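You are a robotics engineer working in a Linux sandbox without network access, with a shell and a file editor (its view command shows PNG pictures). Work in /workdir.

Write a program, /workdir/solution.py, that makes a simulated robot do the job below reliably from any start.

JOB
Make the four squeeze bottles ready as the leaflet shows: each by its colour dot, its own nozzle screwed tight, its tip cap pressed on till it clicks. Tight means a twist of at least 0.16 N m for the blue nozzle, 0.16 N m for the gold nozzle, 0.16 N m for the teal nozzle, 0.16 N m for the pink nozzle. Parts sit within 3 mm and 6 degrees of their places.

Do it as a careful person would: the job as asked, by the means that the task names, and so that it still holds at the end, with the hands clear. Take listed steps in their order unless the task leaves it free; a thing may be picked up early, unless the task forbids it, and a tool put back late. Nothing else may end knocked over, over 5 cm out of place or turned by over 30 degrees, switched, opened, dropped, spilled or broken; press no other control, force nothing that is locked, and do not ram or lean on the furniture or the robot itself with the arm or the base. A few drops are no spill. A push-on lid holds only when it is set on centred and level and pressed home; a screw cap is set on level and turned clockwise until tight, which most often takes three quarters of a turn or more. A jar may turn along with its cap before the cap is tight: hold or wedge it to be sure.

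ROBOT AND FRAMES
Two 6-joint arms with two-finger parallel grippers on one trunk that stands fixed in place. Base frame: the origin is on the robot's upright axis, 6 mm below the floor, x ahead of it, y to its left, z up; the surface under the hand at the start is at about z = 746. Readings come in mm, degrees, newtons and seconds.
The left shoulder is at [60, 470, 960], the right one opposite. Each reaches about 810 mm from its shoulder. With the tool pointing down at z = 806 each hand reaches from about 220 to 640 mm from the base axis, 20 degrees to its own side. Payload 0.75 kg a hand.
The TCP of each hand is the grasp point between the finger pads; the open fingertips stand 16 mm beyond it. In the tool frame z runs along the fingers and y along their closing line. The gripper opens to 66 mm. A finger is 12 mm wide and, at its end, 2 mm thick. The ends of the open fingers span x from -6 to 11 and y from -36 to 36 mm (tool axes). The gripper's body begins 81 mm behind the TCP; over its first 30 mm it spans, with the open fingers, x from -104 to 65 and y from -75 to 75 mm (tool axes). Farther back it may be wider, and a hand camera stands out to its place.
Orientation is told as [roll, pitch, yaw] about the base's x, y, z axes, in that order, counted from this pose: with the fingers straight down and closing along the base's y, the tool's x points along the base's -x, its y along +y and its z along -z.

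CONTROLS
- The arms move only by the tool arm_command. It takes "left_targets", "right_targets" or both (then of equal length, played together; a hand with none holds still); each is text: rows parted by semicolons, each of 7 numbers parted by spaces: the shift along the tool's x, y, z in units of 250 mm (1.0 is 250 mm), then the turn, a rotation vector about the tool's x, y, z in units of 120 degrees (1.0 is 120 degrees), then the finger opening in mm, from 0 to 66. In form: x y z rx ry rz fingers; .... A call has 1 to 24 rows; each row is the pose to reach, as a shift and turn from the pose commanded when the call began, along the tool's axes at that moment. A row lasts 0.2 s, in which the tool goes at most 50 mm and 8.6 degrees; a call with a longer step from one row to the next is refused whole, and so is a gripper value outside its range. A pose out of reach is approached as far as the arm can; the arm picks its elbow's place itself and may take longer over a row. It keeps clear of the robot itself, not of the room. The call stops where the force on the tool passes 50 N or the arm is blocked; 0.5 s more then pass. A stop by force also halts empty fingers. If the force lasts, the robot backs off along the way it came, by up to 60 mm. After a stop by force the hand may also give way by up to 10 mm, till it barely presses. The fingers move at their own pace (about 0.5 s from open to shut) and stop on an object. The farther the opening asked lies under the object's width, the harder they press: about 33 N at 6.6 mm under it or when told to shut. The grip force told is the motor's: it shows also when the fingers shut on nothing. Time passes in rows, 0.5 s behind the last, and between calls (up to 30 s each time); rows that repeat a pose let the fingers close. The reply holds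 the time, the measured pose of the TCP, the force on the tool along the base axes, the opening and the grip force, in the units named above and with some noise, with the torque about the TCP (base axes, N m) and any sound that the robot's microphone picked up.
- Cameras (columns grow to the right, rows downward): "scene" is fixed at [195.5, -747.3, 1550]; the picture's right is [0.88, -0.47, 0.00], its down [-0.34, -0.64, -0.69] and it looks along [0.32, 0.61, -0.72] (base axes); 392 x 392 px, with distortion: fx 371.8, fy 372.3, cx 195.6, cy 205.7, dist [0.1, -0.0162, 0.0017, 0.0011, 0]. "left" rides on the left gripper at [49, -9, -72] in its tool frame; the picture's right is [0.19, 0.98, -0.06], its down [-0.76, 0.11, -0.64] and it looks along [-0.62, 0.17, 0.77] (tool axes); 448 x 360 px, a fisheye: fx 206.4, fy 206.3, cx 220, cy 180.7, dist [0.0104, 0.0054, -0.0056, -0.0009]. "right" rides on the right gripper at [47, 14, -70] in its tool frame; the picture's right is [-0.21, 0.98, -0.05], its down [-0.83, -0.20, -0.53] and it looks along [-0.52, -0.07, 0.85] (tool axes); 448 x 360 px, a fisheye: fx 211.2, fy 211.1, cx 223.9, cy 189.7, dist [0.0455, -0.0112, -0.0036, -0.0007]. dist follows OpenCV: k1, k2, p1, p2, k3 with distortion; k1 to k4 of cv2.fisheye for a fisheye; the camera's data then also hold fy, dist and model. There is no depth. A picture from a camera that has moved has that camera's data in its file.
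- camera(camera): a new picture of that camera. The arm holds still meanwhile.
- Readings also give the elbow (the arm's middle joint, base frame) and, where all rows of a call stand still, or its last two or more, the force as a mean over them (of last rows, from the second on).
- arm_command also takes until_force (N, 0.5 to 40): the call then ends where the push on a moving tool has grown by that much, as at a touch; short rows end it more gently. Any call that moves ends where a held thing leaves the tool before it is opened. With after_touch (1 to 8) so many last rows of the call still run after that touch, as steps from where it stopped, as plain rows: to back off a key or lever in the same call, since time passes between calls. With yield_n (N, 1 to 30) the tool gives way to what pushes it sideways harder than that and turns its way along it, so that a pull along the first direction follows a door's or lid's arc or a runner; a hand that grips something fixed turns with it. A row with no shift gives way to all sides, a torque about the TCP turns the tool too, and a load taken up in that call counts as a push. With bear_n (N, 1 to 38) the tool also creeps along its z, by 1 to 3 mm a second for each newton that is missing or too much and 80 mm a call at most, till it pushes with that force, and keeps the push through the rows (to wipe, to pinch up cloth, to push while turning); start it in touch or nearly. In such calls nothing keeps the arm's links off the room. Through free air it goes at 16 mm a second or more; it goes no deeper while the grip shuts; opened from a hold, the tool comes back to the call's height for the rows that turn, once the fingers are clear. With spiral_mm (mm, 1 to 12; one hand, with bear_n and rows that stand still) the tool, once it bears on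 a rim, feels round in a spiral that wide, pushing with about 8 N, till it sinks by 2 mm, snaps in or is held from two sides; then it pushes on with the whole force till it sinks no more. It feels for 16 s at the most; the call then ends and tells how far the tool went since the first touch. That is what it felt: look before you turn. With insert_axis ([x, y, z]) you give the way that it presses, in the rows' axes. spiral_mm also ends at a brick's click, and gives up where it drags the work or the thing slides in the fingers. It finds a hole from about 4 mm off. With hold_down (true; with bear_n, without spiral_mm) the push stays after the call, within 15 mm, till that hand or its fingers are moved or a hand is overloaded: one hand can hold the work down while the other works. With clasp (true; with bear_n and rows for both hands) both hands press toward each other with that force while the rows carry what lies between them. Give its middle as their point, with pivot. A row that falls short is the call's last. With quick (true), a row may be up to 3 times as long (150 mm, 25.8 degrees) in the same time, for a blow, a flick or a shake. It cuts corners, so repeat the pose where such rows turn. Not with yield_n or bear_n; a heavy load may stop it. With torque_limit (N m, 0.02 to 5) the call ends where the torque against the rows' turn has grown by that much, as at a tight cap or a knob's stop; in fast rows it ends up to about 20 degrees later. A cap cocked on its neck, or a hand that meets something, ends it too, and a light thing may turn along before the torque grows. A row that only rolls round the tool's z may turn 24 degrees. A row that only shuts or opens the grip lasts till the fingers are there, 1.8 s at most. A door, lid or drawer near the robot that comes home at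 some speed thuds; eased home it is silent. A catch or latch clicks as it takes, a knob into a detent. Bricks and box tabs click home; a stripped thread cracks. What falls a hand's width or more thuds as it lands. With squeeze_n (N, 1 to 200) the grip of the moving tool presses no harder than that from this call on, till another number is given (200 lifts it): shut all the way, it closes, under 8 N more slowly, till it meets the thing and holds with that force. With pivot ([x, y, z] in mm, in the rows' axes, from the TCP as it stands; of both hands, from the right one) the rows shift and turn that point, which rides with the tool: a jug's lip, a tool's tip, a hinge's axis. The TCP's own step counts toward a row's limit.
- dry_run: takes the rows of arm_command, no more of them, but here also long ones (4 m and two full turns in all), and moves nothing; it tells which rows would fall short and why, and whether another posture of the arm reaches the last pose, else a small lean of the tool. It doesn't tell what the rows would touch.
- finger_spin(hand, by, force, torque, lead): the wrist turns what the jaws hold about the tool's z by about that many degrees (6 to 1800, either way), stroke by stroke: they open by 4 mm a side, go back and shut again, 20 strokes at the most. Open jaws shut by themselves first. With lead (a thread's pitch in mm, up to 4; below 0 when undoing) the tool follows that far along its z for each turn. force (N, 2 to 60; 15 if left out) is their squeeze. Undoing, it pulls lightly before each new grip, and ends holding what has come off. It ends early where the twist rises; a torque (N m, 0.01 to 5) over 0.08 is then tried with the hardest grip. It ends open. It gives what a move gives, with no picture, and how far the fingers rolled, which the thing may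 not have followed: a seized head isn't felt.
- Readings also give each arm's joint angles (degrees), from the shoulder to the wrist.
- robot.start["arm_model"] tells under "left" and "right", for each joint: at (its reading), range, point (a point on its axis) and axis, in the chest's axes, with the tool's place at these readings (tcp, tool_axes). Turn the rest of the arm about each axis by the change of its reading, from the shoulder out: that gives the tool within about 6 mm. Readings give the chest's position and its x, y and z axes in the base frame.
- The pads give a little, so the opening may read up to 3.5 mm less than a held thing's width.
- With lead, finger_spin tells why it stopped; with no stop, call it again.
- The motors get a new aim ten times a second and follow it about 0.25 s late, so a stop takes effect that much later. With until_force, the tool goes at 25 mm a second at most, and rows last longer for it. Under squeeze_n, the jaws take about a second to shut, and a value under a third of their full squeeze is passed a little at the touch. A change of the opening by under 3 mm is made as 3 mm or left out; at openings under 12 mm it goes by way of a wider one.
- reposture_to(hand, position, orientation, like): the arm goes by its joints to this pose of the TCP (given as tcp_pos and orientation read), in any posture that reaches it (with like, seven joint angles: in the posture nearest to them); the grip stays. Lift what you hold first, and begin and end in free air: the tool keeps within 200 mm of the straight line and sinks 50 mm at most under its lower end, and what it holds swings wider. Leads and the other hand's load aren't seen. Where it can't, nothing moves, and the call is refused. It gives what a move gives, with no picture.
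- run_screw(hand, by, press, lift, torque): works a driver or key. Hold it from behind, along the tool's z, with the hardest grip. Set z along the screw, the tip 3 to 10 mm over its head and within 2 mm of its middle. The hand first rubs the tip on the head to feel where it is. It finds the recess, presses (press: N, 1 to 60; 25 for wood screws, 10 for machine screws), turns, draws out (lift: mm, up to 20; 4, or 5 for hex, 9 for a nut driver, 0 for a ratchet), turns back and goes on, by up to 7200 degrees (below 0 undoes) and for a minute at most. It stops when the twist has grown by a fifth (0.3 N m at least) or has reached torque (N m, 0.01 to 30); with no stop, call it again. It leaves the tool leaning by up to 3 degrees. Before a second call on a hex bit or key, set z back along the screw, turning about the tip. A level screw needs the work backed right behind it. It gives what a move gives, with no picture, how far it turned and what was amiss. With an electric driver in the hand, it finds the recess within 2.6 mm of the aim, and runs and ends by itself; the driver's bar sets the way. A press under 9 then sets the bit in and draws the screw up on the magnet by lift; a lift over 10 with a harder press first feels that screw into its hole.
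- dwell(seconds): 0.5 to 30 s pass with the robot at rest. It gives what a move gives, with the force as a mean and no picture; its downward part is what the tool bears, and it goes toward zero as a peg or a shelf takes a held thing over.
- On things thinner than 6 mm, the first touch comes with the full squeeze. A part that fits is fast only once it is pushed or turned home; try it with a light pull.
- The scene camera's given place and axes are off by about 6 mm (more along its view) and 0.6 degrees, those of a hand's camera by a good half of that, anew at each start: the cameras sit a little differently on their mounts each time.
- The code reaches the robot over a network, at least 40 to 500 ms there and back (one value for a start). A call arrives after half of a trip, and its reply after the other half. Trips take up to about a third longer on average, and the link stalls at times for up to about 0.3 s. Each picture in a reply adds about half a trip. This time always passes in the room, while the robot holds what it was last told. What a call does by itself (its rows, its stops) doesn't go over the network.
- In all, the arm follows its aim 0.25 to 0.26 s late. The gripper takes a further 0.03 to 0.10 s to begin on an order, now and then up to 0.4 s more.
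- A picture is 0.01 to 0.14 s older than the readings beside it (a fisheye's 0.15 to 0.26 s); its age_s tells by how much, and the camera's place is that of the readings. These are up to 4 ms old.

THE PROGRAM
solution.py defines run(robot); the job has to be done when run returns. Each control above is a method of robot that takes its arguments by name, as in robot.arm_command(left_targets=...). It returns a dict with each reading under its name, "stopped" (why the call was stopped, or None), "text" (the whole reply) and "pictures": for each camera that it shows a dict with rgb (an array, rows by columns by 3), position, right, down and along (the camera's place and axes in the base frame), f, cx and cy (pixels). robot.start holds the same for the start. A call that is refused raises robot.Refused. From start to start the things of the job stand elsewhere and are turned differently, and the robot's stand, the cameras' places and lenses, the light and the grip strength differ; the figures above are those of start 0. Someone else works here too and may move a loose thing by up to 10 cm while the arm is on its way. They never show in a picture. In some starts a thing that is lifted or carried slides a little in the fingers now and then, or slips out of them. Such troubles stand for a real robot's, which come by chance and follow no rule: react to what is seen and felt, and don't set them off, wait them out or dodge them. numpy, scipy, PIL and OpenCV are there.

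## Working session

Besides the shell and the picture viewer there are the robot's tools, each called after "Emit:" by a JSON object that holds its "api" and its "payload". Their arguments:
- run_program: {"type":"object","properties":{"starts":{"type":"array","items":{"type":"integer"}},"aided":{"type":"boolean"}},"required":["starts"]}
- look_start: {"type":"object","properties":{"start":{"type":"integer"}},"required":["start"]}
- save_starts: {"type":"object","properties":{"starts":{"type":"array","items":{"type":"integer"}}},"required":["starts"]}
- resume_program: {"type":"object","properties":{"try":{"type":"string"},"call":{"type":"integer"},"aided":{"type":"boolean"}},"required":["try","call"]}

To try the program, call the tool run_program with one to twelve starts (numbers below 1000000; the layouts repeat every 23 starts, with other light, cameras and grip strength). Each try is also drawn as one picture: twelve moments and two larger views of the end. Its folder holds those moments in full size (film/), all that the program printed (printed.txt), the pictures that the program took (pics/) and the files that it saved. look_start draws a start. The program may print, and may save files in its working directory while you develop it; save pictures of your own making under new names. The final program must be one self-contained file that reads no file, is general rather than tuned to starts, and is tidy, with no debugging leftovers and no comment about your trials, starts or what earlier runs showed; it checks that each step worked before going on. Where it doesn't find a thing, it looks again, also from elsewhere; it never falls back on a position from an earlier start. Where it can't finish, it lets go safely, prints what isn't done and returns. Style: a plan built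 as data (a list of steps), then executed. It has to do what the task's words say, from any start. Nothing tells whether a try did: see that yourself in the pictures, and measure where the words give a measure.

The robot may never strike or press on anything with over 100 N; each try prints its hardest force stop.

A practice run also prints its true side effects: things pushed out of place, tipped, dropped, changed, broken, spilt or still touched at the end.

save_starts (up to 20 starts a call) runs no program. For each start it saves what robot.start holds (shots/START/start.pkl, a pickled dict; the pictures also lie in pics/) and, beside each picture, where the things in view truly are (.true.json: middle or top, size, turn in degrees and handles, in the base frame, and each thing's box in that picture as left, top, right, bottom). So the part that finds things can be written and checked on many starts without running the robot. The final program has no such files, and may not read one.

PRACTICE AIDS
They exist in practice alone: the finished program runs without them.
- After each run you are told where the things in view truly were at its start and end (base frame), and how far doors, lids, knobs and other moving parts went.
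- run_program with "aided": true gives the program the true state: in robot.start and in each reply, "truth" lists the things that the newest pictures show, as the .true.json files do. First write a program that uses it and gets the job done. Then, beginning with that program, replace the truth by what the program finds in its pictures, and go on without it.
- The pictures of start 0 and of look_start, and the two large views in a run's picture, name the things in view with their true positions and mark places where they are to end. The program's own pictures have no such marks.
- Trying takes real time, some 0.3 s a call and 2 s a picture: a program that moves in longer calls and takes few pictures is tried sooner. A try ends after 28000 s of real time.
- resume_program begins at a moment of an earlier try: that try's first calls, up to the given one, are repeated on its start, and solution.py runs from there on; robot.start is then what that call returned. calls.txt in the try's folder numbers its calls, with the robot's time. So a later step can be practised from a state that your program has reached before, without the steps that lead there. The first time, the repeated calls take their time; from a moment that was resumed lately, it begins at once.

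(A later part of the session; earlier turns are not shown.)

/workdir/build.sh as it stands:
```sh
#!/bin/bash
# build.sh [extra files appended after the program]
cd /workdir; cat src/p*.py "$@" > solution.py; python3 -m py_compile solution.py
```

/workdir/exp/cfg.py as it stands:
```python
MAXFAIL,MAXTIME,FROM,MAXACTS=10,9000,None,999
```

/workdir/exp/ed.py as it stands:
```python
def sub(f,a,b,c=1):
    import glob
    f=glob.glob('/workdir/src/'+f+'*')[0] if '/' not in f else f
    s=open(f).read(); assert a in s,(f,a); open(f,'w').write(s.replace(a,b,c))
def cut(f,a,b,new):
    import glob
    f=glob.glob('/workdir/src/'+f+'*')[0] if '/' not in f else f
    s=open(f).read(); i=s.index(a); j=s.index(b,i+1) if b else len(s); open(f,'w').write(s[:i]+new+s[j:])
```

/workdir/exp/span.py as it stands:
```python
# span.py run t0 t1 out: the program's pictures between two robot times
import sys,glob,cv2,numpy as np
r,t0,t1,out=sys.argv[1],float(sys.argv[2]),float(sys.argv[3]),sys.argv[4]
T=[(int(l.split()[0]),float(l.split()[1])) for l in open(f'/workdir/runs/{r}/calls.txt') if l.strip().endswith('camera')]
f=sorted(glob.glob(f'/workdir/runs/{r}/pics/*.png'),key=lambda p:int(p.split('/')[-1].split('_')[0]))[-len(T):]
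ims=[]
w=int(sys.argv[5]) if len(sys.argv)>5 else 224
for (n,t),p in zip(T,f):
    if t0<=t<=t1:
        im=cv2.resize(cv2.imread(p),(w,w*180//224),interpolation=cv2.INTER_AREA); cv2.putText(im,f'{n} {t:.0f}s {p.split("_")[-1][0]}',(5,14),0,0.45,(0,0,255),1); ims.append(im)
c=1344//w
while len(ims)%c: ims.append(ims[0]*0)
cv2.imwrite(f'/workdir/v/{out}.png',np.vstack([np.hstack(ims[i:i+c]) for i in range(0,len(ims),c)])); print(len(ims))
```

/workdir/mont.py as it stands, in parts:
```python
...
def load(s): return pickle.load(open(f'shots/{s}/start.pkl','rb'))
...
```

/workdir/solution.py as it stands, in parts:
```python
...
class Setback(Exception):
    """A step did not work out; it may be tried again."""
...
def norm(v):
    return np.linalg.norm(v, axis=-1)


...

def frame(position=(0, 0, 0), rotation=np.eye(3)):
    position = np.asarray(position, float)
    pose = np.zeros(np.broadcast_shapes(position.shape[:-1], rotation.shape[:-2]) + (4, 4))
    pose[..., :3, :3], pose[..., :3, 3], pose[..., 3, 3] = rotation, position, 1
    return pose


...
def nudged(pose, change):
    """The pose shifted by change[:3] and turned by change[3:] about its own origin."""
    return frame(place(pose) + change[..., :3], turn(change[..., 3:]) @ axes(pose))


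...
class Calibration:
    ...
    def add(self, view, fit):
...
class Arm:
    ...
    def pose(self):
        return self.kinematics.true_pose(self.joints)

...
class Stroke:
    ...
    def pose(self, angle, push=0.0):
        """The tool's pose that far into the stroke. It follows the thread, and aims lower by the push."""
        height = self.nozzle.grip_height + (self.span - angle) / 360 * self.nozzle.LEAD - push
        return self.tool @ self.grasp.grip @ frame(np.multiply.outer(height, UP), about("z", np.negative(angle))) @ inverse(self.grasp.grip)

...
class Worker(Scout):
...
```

```bash
cd /workdir/exp; cmp ../solution.py solution_069.py && echo "solution.py = tested build"; grep -c search_between_pads ../src/pa_work.py; grep "pocket is not" ../runs/0{50,55,56,68,69}_*/printed.txt | cut -c1-120; cat > fa.py <<'E'
# fa.py run: finds find_holder episodes (4 pictures in a row from ~260 mm aimed at the holder's middle)
import sys,glob,json,numpy as np
for r,H in (('069_start400',[622,88,780]),('069_start406',[535,-112,788]),('069_start407',[542,33,770])):
    T=[(int(l.split()[0]),float(l.split()[1])) for l in open(f'/workdir/runs/{r}/calls.txt') if l.strip().endswith('camera')]
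    f=sorted(glob.glob(f'/workdir/runs/{r}/pics/*.png'),key=lambda p:int(p.split('/')[-1].split('_')[0]))[-len(T):]
    d=[np.linalg.norm(np.subtract(json.load(open(p[:-3]+'json'))['position'],H)) for p in f]
    ok=[min(abs(x-260*k) for k in(1,1.35,1.9))<14 for x in d]
    print(r,[(T[i-1],f[i-1][-9:-4],f[i][-9:-4]) for i in range(55,len(d)-4) if all(ok[i:i+4])])
E
python3 fa.py
```

```text
solution.py = tested build
2
../runs/050_start102/printed.txt:Setback: the pink pocket is not where it was
../runs/050_start99/printed.txt:Setback: the pink pocket is not where it was
../runs/056_start233/printed.txt:Setback: the gold pocket is not where it was
../runs/068_start308/printed.txt:Setback: the pink pocket is not where it was
../runs/069_start400/printed.txt:Setback: the pink pocket is not where it was
../runs/069_start406/printed.txt:Setback: the blue pocket is not where it was
../runs/069_start407/printed.txt:Setback: the pink pocket is not where it was
069_start400 [((572, 764.3), 'right', '_left'), ((2861, 3365.5), 'right', 'right')]
069_start406 [((505, 843.5), '_left', '_left'), ((746, 1212.4), 'right', '_left')]
069_start407 [((684, 974.6), 'right', 'right'), ((2003, 2627.0), 'right', '_left'), ((2014, 2648.5), '_left', '_left'), ((2287, 3022.6), 'right', 'right')]
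```

```bash
cd /workdir/exp; python3 span.py 069_start400 735 800 a1; python3 span.py 069_start406 1180 1250 a2; python3 span.py 069_start407 2595 2660 a3; python3 - <<'E'
import cv2,numpy as np
cv2.imwrite('/workdir/v/a.png',np.vstack([cv2.imread(f'/workdir/v/a{i}.png') for i in (1,2,3)]))
E
grep -B12 -A3 "pocket is not" ../runs/068_start308/trace.txt | cut -c1-200
```

```text
6
6
6
[599 787s]      fit check_grip q0.64/73 [ 0.8  0.3  1.8  0.3 -0.4  0. ]
[599 787s]      fit check_grip q0.29/72 [-0.1  0.4  3.9 -5.2  9.3  0. ]
[599 787s]      fit check_grip q0.08/93 [-0.   2.2 -1.8 -1.1  0.6  0. ]
[599 787s]      fit check_grip q0.64/73 [-0.9 -0.7  1.   0.3 -0.4  0. ]
[599 787s]      fit check_grip q0.64/73 [-3.4 -2.1  3.8  0.4 -0.4  0. ]
[599 787s]      fit check_grip q0.11/84 [-2.8 -0.9  3.2 -1.8  2.   0. ]
[599 787s]      fit check_grip q0.64/73 [-1.6 -1.1 -1.1  0.3 -0.4  0. ]
[599 787s]      fit check_grip q0.64/73 [-5.1 -3.1 -1.1  0.3 -0.3  0. ]
[599 787s]      fit check_grip q0.65/73 [-9.4 -5.6 -1.1  0.3 -0.3  0. ]
[599 787s]    check_grip ->  ('[0 0 0] l0/1', array([ 2.9, -0.1,  7.6]))
[599 787s]      fit fit_holder q0.42/363 [-0.6  0.  -0.7  0.3 -0.1 -0.4]
[599 787s]      fit fit_stack q0.32/97 [-0.   0.3  0.6 -0.  -0.  -0. ]
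Setback: the pink pocket is not where it was
[599 787s] recover
[602 790s]      fit check_grip q0.65/75 [-0.   0.  -0.1  0.2  0.1  0. ]
[602 790s]      fit check_grip q0.65/75 [-0.2 -0.   2.9  0.2  0.1  0. ]
```

View /workdir/v/a.png

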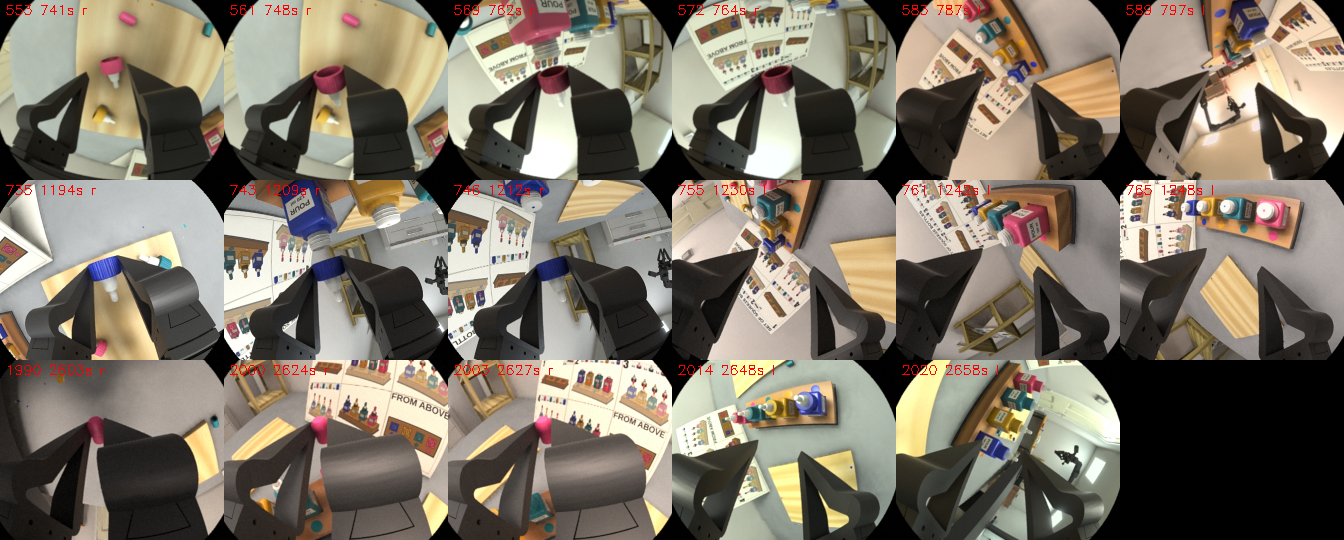

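```bash
cd /workdir; cat dev.sh; cat exp/hook.py; grep -E "\] (mount|tighten|click) " runs/068_start307/trace.txt | grep -v -- "->" | cut -c1-60; ls runs/068_start307 | grep state | tr '\n' ' '
```

```text
#!/bin/bash
# dev.sh [maxfail] [maxtime] [run call [maxacts]]: build with tracing
cd /workdir; echo "MAXFAIL,MAXTIME,FROM,MAXACTS=${1:-8},${2:-2400},$( [ -n "$3" ] && echo "('$3',$4)" || echo None),${5:-999}" > exp/cfg.py; ./build.sh exp/dev.py exp/hook.py exp/cfg.py
_R=[None,None]; _T0=_time.time()
def _say(*a): print('[%d %ds]'%(_R[0].n,_time.time()-_T0),*a,flush=True)
def _short(x):
    if isinstance(x,Arm): return x.side[0].upper()
    if isinstance(x,Part): return str(x)
    if isinstance(x,Grasp): return 'pitch%d/w%d'%(round(wrap(np.degrees(np.arctan2(x.grip[0,2],x.grip[2,2]))-180)),x.width)
    if isinstance(x,np.ndarray) and x.shape==(4,4): return '%s t%d'%(place(x).round().astype(int),180-lean(x))
    if isinstance(x,(bool,np.bool_,float,int)): return '%.3g'%x
    if isinstance(x,tuple): return '('+' '.join(map(_short,x))+')'
    return ''
def _trace(cls,name,before=True,after=None):
    f=getattr(cls,name)
    def g(s,*a,**k):
        if before: _say(name,*map(_short,a))
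        r=f(s,*a,**k)
        if after: _say('  ',name,'->',_short(r),after(s,*a))
        return r
    setattr(cls,name,g)
_fit=fit_shape
def fit_shape(shape,pose,views,*a,**k):
    f=_fit(shape,pose,views,*a,**k); who=_sys._getframe(1).f_code.co_name
    if who=='fit_holder' and _sys._getframe(3).f_code.co_name=='<genexpr>' and not f.sure: who=''
    if who=='<genexpr>': who=_sys._getframe(2).f_code.co_name; who=who if who in('release','came_along') else ''
    if who in('release','came_along','check_grip','reach_over','fit_stack','review','fit_holder'): _say('     fit',who,'q%.2f/%d'%(f.quality,f.tried),gap(f.pose,pose).round(1)); _R[0].fits.append((_R[0].n,who,[(_px(shape,pose,v),_px(shape,f.pose,v),v.n) for v in views]))
    return f
def _px(shape,pose,v): return v.project(carry(pose,shape.outline(carry(inverse(pose),[place(v.pose)])[0])[0])).astype(np.float32)
_look=Arm.look
def _look2(s): v=_look(s); v.n=_R[0].n; _R[0].log[-1]=(_sys._getframe(1).f_code.co_name,_R[0].log[-1][1]); return v
Arm.look=_look2
def _te(s,p): return terr(_R[0],s.scene,p) if 'squeeze bottle holder' in _R[0].truth else (p.pose is not None and _short(p.pose))
for _n in('mount','tighten','pick_up','put_down','set_in_place','find','find_holder','recover'): _trace(Worker,_n)
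_trace(Worker,'inspect',False,lambda s,p:_te(s,p)); _trace(Worker,'review',False,lambda s,a,p:(_te(s,p),p.fast,int(p.turned),p.seated and gap(p.pose,s.scene.seat(p))[:3].round(1)))
_trace(Worker,'check_grip',False,lambda s,a:(_te(s,a.load),place(a.grip).round(1)))
_trace(Worker,'close_on',False,lambda s,a,p,g,t,q:'w%.1f %s'%(a.opening-g.width,gap(a.pose,t).round(1)))
_trace(Worker,'survey',False,lambda s:(s.scene.dots,[_te(s,p) for p in s.scene.parts.values()]))
_trace(Arm,'lower',False,lambda s,t,c:gap(s.pose,t).round(1)); _trace(Arm,'press',False,lambda s,*a:s.sounds)
_take=Arm.take_reply
def _take2(s,r):
    if r.get('heard'): _say('     HEARD',r['heard'],r[s.side+'_contact_force'])
    _take(s,r)
Arm.take_reply=_take2
_tw=Stroke.twist; _TW=[]
def _tw2(s,n): t=_tw(s,n); _TW.append('%d:%d%s'%(s.angle,100*t,'!'*(n>1))); return t
Stroke.twist=_tw2
def _twl(s,*a):
    t=_R[0].truth; o=' '.join(_TW)+' turned %d'%s.nozzle.turned; _TW.clear(); c=s.nozzle.colour
    if 'squeeze bottle holder' in t: o+=' true %d holder %s %.1f'%(t[c+' nozzle']['yaw']-t[c+' squeeze bottle']['yaw'],np.round(t['squeeze bottle holder']['centre'][:2],1),t['squeeze bottle holder']['yaw'])
    return o
_trace(Stroke,'run_down',False,_twl); _trace(Stroke,'wrench',False,_twl); _trace(Stroke,'rehearse',False,lambda s:(_short(s.arm),_short(s.grasp),s.span,' '.join('%d'%(100*t) for a,t in s.idle)))
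_attempt=attempt
def attempt(robot,action,*a):
    if _R[1].scene.parts: checkpoint(robot,_R[1])
    n=robot.n; ok=_attempt(robot,action,*a); robot.fails+=not ok
    robot.acts+=robot.n>n
    if robot.fails>=MAXFAIL or robot.acts>=MAXACTS or _time.time()-_T0>MAXTIME: raise SystemError('enough')
    return ok
_run,_Worker=run,Worker
def run(robot):
    robot=Logged(robot); robot.fits=[]; robot.fails=robot.acts=0; _R[0]=robot; _init=Worker.__init__
    if FROM: W=resumed(robot,Worker,*FROM); Worker.survey=lambda s:any(a.load for a in s.arms) and any(attempt(robot,s.recover) for _ in range(3))
    else: W=Worker(robot)
    _R[1]=W; Worker.__init__=lambda s,r:vars(s).update(vars(W))
    import io,contextlib; out=io.StringIO()
    try:
        with contextlib.redirect_stdout(out): _run(robot)
    except SystemError: pass
    except Exception as e: out.write(''.join('['+l+'\n' for l in _tb.format_exc().split('\n'))+'CRASH %r\n'%e)
    finally:
        open('trace.txt','w').write(out.getvalue()); robot.save(); _pk.dump(robot.fits,open('fits.pkl','wb'))
        print('\n'.join(l[:110] for l in out.getvalue().split('\n') if l and l[0]!='[')[-700:]); _say('cpu %d'%_time.process_time())
_ph=Worker.push_home; _SKIP=[4]
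def _ph2(s,a,p,t):
    if isinstance(p,Cap) and a.load and _SKIP[0] and TESTCLICK: _SKIP[0]-=1; p.fast=a.clicked; return
    _ph(s,a,p,t)
Worker.push_home=_ph2; TESTCLICK=False
_trace(Worker,'click'); _trace(Worker,'pry_off',True,lambda s,a,c:_te(s,c))
[241 317s] mount teal bottle
[340 444s] mount gold bottle
[415 531s] mount pink bottle
[488 619s] mount blue bottle
[564 712s] mount teal nozzle
[636 796s] tighten teal nozzle
[836 1029s] mount gold nozzle
[908 1119s] tighten gold nozzle
[1132 1374s] mount pink nozzle
[1255 1517s] tighten pink nozzle
[1425 1717s] mount blue nozzle
[1499 1802s] tighten blue nozzle
[1631 1962s] mount teal tip cap
[1697 2039s] click teal tip cap
[1755 2091s] mount gold tip cap
[1828 2179s] click gold tip cap
[1883 2229s] mount pink tip cap
[1951 2316s] click pink tip cap
[2010 2371s] mount blue tip cap
[2081 2464s] click blue tip cap
state1132.pkl state1255.pkl state1425.pkl state1499.pkl state1631.pkl state1697.pkl state1755.pkl state1828.pkl state1883.pkl state1951.pkl state2010.pkl state2081.pkl state2140.pkl state241.pkl state340.pkl state415.pkl state488.pkl state564.pkl state636.pkl state836.pkl state908.pkl 
```

```bash
cd /workdir; cat > exp/inject.py <<'E'

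def _spoil(a,deg,mm): a.grip=nudged(a.grip,np.array([mm,0,-mm/2,0,deg,0.])); a.load.pose=a.pose@a.grip; print('INJECT wrong grip',a.load,deg,mm)
_cg=Worker.check_grip; _seen=set()
def _cg3(s,a):
    name=str(a.load); first=name not in _seen; _seen.add(name)
    if first and name=='teal tip cap': _spoil(a,35,4)
    v=_cg(s,a)
    if first and name=='blue nozzle': _spoil(a,-24,5)
    if first and name=='gold tip cap': _spoil(a,30,2)
    return v
Worker.check_grip=_cg3
_mount=Worker.mount; _rec=Worker.recover; _block=[9,0]
def _mount3(s,p):
    if str(p)=='blue tip cap' and _block[0]: _block[0]-=1; _block[1]=1; raise Setback('INJECT')
    return _mount(s,p)
def _rec3(s):
    if _block[1]: _block[1]=0; return
    return _rec(s)
Worker.mount,Worker.recover=_mount3,_rec3
E
./dev.sh 30 9000 068_start307 1425; ./build.sh exp/dev.py exp/hook.py exp/cfg.py exp/inject.py
```

```text
(no output)
```

Emit:
{"api": "resume_program", "payload": {"try": "068_start307", "call": 1425, "aided": true}}

```text
start 307: the program ran to its end; ended at 2982 s after 741 calls; force stops 0; side effects: none; picture: runs/071_start307/film.png
truly, at the start (base frame, mm): squeeze bottle holder middle [487.0, -2.0, 765.0], turned 78.0 degrees; blue squeeze bottle middle [601.0, 192.0, 803.0], turned -123.0 degrees; gold squeeze bottle middle [457.0, 384.0, 793.0], turned 133.0 degrees; teal squeeze bottle middle [730.0, 369.0, 803.0], turned 126.0 degrees; pink squeeze bottle middle [489.0, 273.0, 803.0], turned -107.0 degrees; blue nozzle middle [591.0, -301.0, 770.0], turned -65.0 degrees; gold nozzle middle [543.0, -214.0, 770.0], turned -65.0 degrees; teal nozzle middle [428.0, -234.0, 770.0], turned 176.0 degrees; pink nozzle middle [539.0, -415.0, 770.0], turned -52.0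 degrees; blue tip cap middle [344.0, -211.0, 752.0], turned -93.0 degrees; gold tip cap middle [407.0, -275.0, 762.0], turned -127.0 degrees; teal tip cap middle [303.0, -152.0, 752.0], turned -32.0 degrees; pink tip cap middle [385.0, -329.0, 762.0], turned -15.0 degrees; nozzle board middle [490.0, -292.0, 751.0], turned -99.0 degrees; bottle board middle [623.0, 301.0, 751.0], turned -115.0 degrees
truly, at the end (base frame, mm): squeeze bottle holder middle [487.0, -1.0, 765.0], turned 78.0 degrees; blue squeeze bottle middle [460.0, -93.0, 805.0], turned -103.0 degrees; gold squeeze bottle middle [473.0, -31.0, 805.0], turned -14.0 degrees; teal squeeze bottle middle [486.0, 31.0, 805.0], turned 76.0 degrees; pink squeeze bottle middle [499.0, 94.0, 805.0], turned 76.0 degrees; blue nozzle middle [460.0, -93.0, 860.0], turned -132.0 degrees; gold nozzle middle [473.0, -31.0, 860.0], turned -120.0 degrees; teal nozzle middle [486.0, 31.0, 860.0], turned -122.0 degrees; pink nozzle middle [499.0, 94.0, 860.0], turned -136.0 degrees; blue tip cap middle [460.0, -93.0, 879.0], turned -168.0 degrees; gold tip cap middle [473.0, -31.0, 879.0], turned 89.0 degrees; teal tip cap middle [486.0, 31.0, 879.0], turned -149.0 degrees; pink tip cap middle [499.0, 94.0, 879.0], turned -152.0 degrees; nozzle board middle [490.0, -292.0, 751.0], turned -99.0 degrees; bottle board middle [623.0, 301.0, 751.0], turned -115.0 degrees
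INJECT wrong grip blue nozzle -24 5
Setback: the right hand would have to turn too far on its way down
INJECT wrong grip teal tip cap 35 4
INJECT wrong grip gold tip cap 30 2
Setback: the right hand would have to turn too far on its way down
Setback: INJECT
Setback: INJECT
Setback: INJECT
Setback: INJECT
Setback: INJECT
Setback: INJECT
Setback: INJECT
Setback: INJECT
Setback: INJECT
All four bottles are ready.
[2164 2283s] cpu 45
```

```bash
cd /workdir; grep -E "INJECT|Setback|check_grip ->|review ->|put_down|recover|HEARD" runs/071_start307/trace.txt | cut -c1-130 | uniq; python3 - <<'E'
exec(open('/workdir/exp/ed.py').read())
E
./build.sh; cp solution.py exp/solution_072.py; diff exp/solution_069.py solution.py
```

```text
[1463 1411s]    check_grip ->  ('[ 0  0 -1] l90/90', array([2.4, 0. , 9.6]))
INJECT wrong grip blue nozzle -24 5
[1471 1425s]    check_grip ->  ('[-1  0  0] l23/24', array([3. , 0.1, 8.7]))
Setback: the right hand would have to turn too far on its way down
[1471 1425s] recover
[1474 1429s]    check_grip ->  ('[-1  1  0] l23/24', array([3. , 0.1, 8.8]))
[1495 1470s] put_down R [ 507 -245  778] t20
[1504 1491s]    check_grip ->  ('[0 1 0] l90/91', array([2.9, 0. , 8.8]))
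[1553 1539s]    check_grip ->  ('[ 0  1 -1] l114/113', array([1.7, 0. , 8. ]))
[1561 1553s]    check_grip ->  ('[ 0  0 -1] l1/0', array([1.8, 0.1, 8. ]))
[1593 1586s]    review -> 1 ('[ 0  1 -1] l0/0', False, 0, array([0., 0., 0.]))
[1729 1733s]    review -> 1 ('[ 0  0 -1] l0/0', np.True_, 690, array([0., 0., 0.]))
INJECT wrong grip teal tip cap 35 4
[1754 1759s]    check_grip ->  ('[0 1 0] l85/90', array([2.6, 0.1, 9.9]))
[1764 1779s]    check_grip ->  ('[-2  0  0] l0/4', array([2.6, 0.1, 9.9]))
[1782 1803s]      HEARD snap [-0.1, 0.1, 12.9]
[1799 1821s]    review -> 1 ('[ 0  1 -1] l0/0', True, 0, array([0., 0., 0.]))
[1828 1850s]    check_grip ->  ('[0 1 0] l90/90', array([ 2.2,  0.2, 12.3]))
INJECT wrong grip gold tip cap 30 2
[1828 1854s] put_down R [ 446 -232  774] t0
[1834 1873s]    check_grip ->  ('[0 2 1] l62/60', array([ 2.5,  0.2, 12.3]))
Setback: the right hand would have to turn too far on its way down
[1834 1873s] recover
[1837 1877s]    check_grip ->  ('[0 2 1] l62/60', array([ 2.4,  0.2, 12.3]))
[1856 1918s] put_down R [ 435 -223  774] t62
[1867 1945s]    check_grip ->  ('[-1  1 -1] l0/3', array([ 2.5,  0.2, 12.3]))
[1912 1990s]    check_grip ->  ('[-1  0  0] l0/0', array([ 2.5,  0.2, 10.8]))
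[1918 2003s]    check_grip ->  ('[-1  0  0] l0/0', array([ 2.4,  0.2, 10.6]))
[1936 2027s]      HEARD snap [6.2, 5.8, 18.5]
[1953 2044s]    review -> 1 ('[ 0  0 -1] l0/0', True, 0, array([0., 0., 0.]))
[1990 2080s]    check_grip ->  ('[-1  0  0] l90/90', array([ 1.4,  0.1, 12.9]))
[1998 2096s]    check_grip ->  ('[ 0 -1  0] l0/0', array([ 1.5,  0. , 13. ]))
[2016 2120s]      HEARD snap [2.8, 5.2, 13.7]
[2031 2134s]    review -> 1 ('[ 0  0 -1] l0/0', True, 0, array([0., 0., 0.]))
Setback: INJECT
[2039 2142s]    review -> 1 ('[ 0  0 -1] l0/0', np.True_, 690, array([0., 0., 0.]))
[2066 2172s]    check_grip ->  ('[-1  0  1] l90/90', array([ 0.7,  0.2, 11.3]))
[2066 2172s] put_down R [ 394 -225  773] t20
[2072 2184s]    check_grip ->  ('[-2  2  1] l90/89', array([ 0.6,  0.2, 11.4]))
[2113 2223s]    check_grip ->  ('[-1  1  0] l90/90', array([ 1.6,  0.1, 12.6]))
[2121 2237s]    check_grip ->  ('[-2  1  0] l0/0', array([ 1.6,  0. , 12.6]))
[2139 2262s]      HEARD snap [-0.7, 2.0, 15.4]
[2156 2277s]    review -> 1 ('[ 0  0 -1] l0/0', True, 0, array([0., 0., 0.]))
1061a1062,1063
>         if norm(gap(target, self.pose)[3:]) > 15:
>             raise Setback(f"the {self.side} hand would have to turn too far on its way down")
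1779a1782,1789
> def search_between_pads(part, view, expected):
>     """The best fit of a held part, however it has slid and swivelled between the fingers."""
>     ways = np.kron(np.eye(2), axes(view.tool))
>     changes = grid(range(-12, 13, 6), [0], range(-12, 13, 6), [0], range(-60, 61, 20), [0])
>     return max((fit_shape(part.shape, guess, [view], ways * [3, 0.5, 3, 0.5, 10, 0.5], (8, 5, 3, 2, 1.5))
>                 for guess in nudged(expected, changes @ ways.T)), key=lambda fit: fit.quality)
> 
> 
1851c1861
<         """Measures how the part sits in the fingers, where it may have slid; gives the view."""
---
>         """Measures how the part sits in the fingers, where it may have slid or swivelled; gives the view."""
1862a1873,1875
>         if max(merit for merit, _ in options) < 0.7:
>             swivelled = search_between_pads(part, view, expected)
>             options.append((swivelled.quality - 0.14, swivelled.pose))
```

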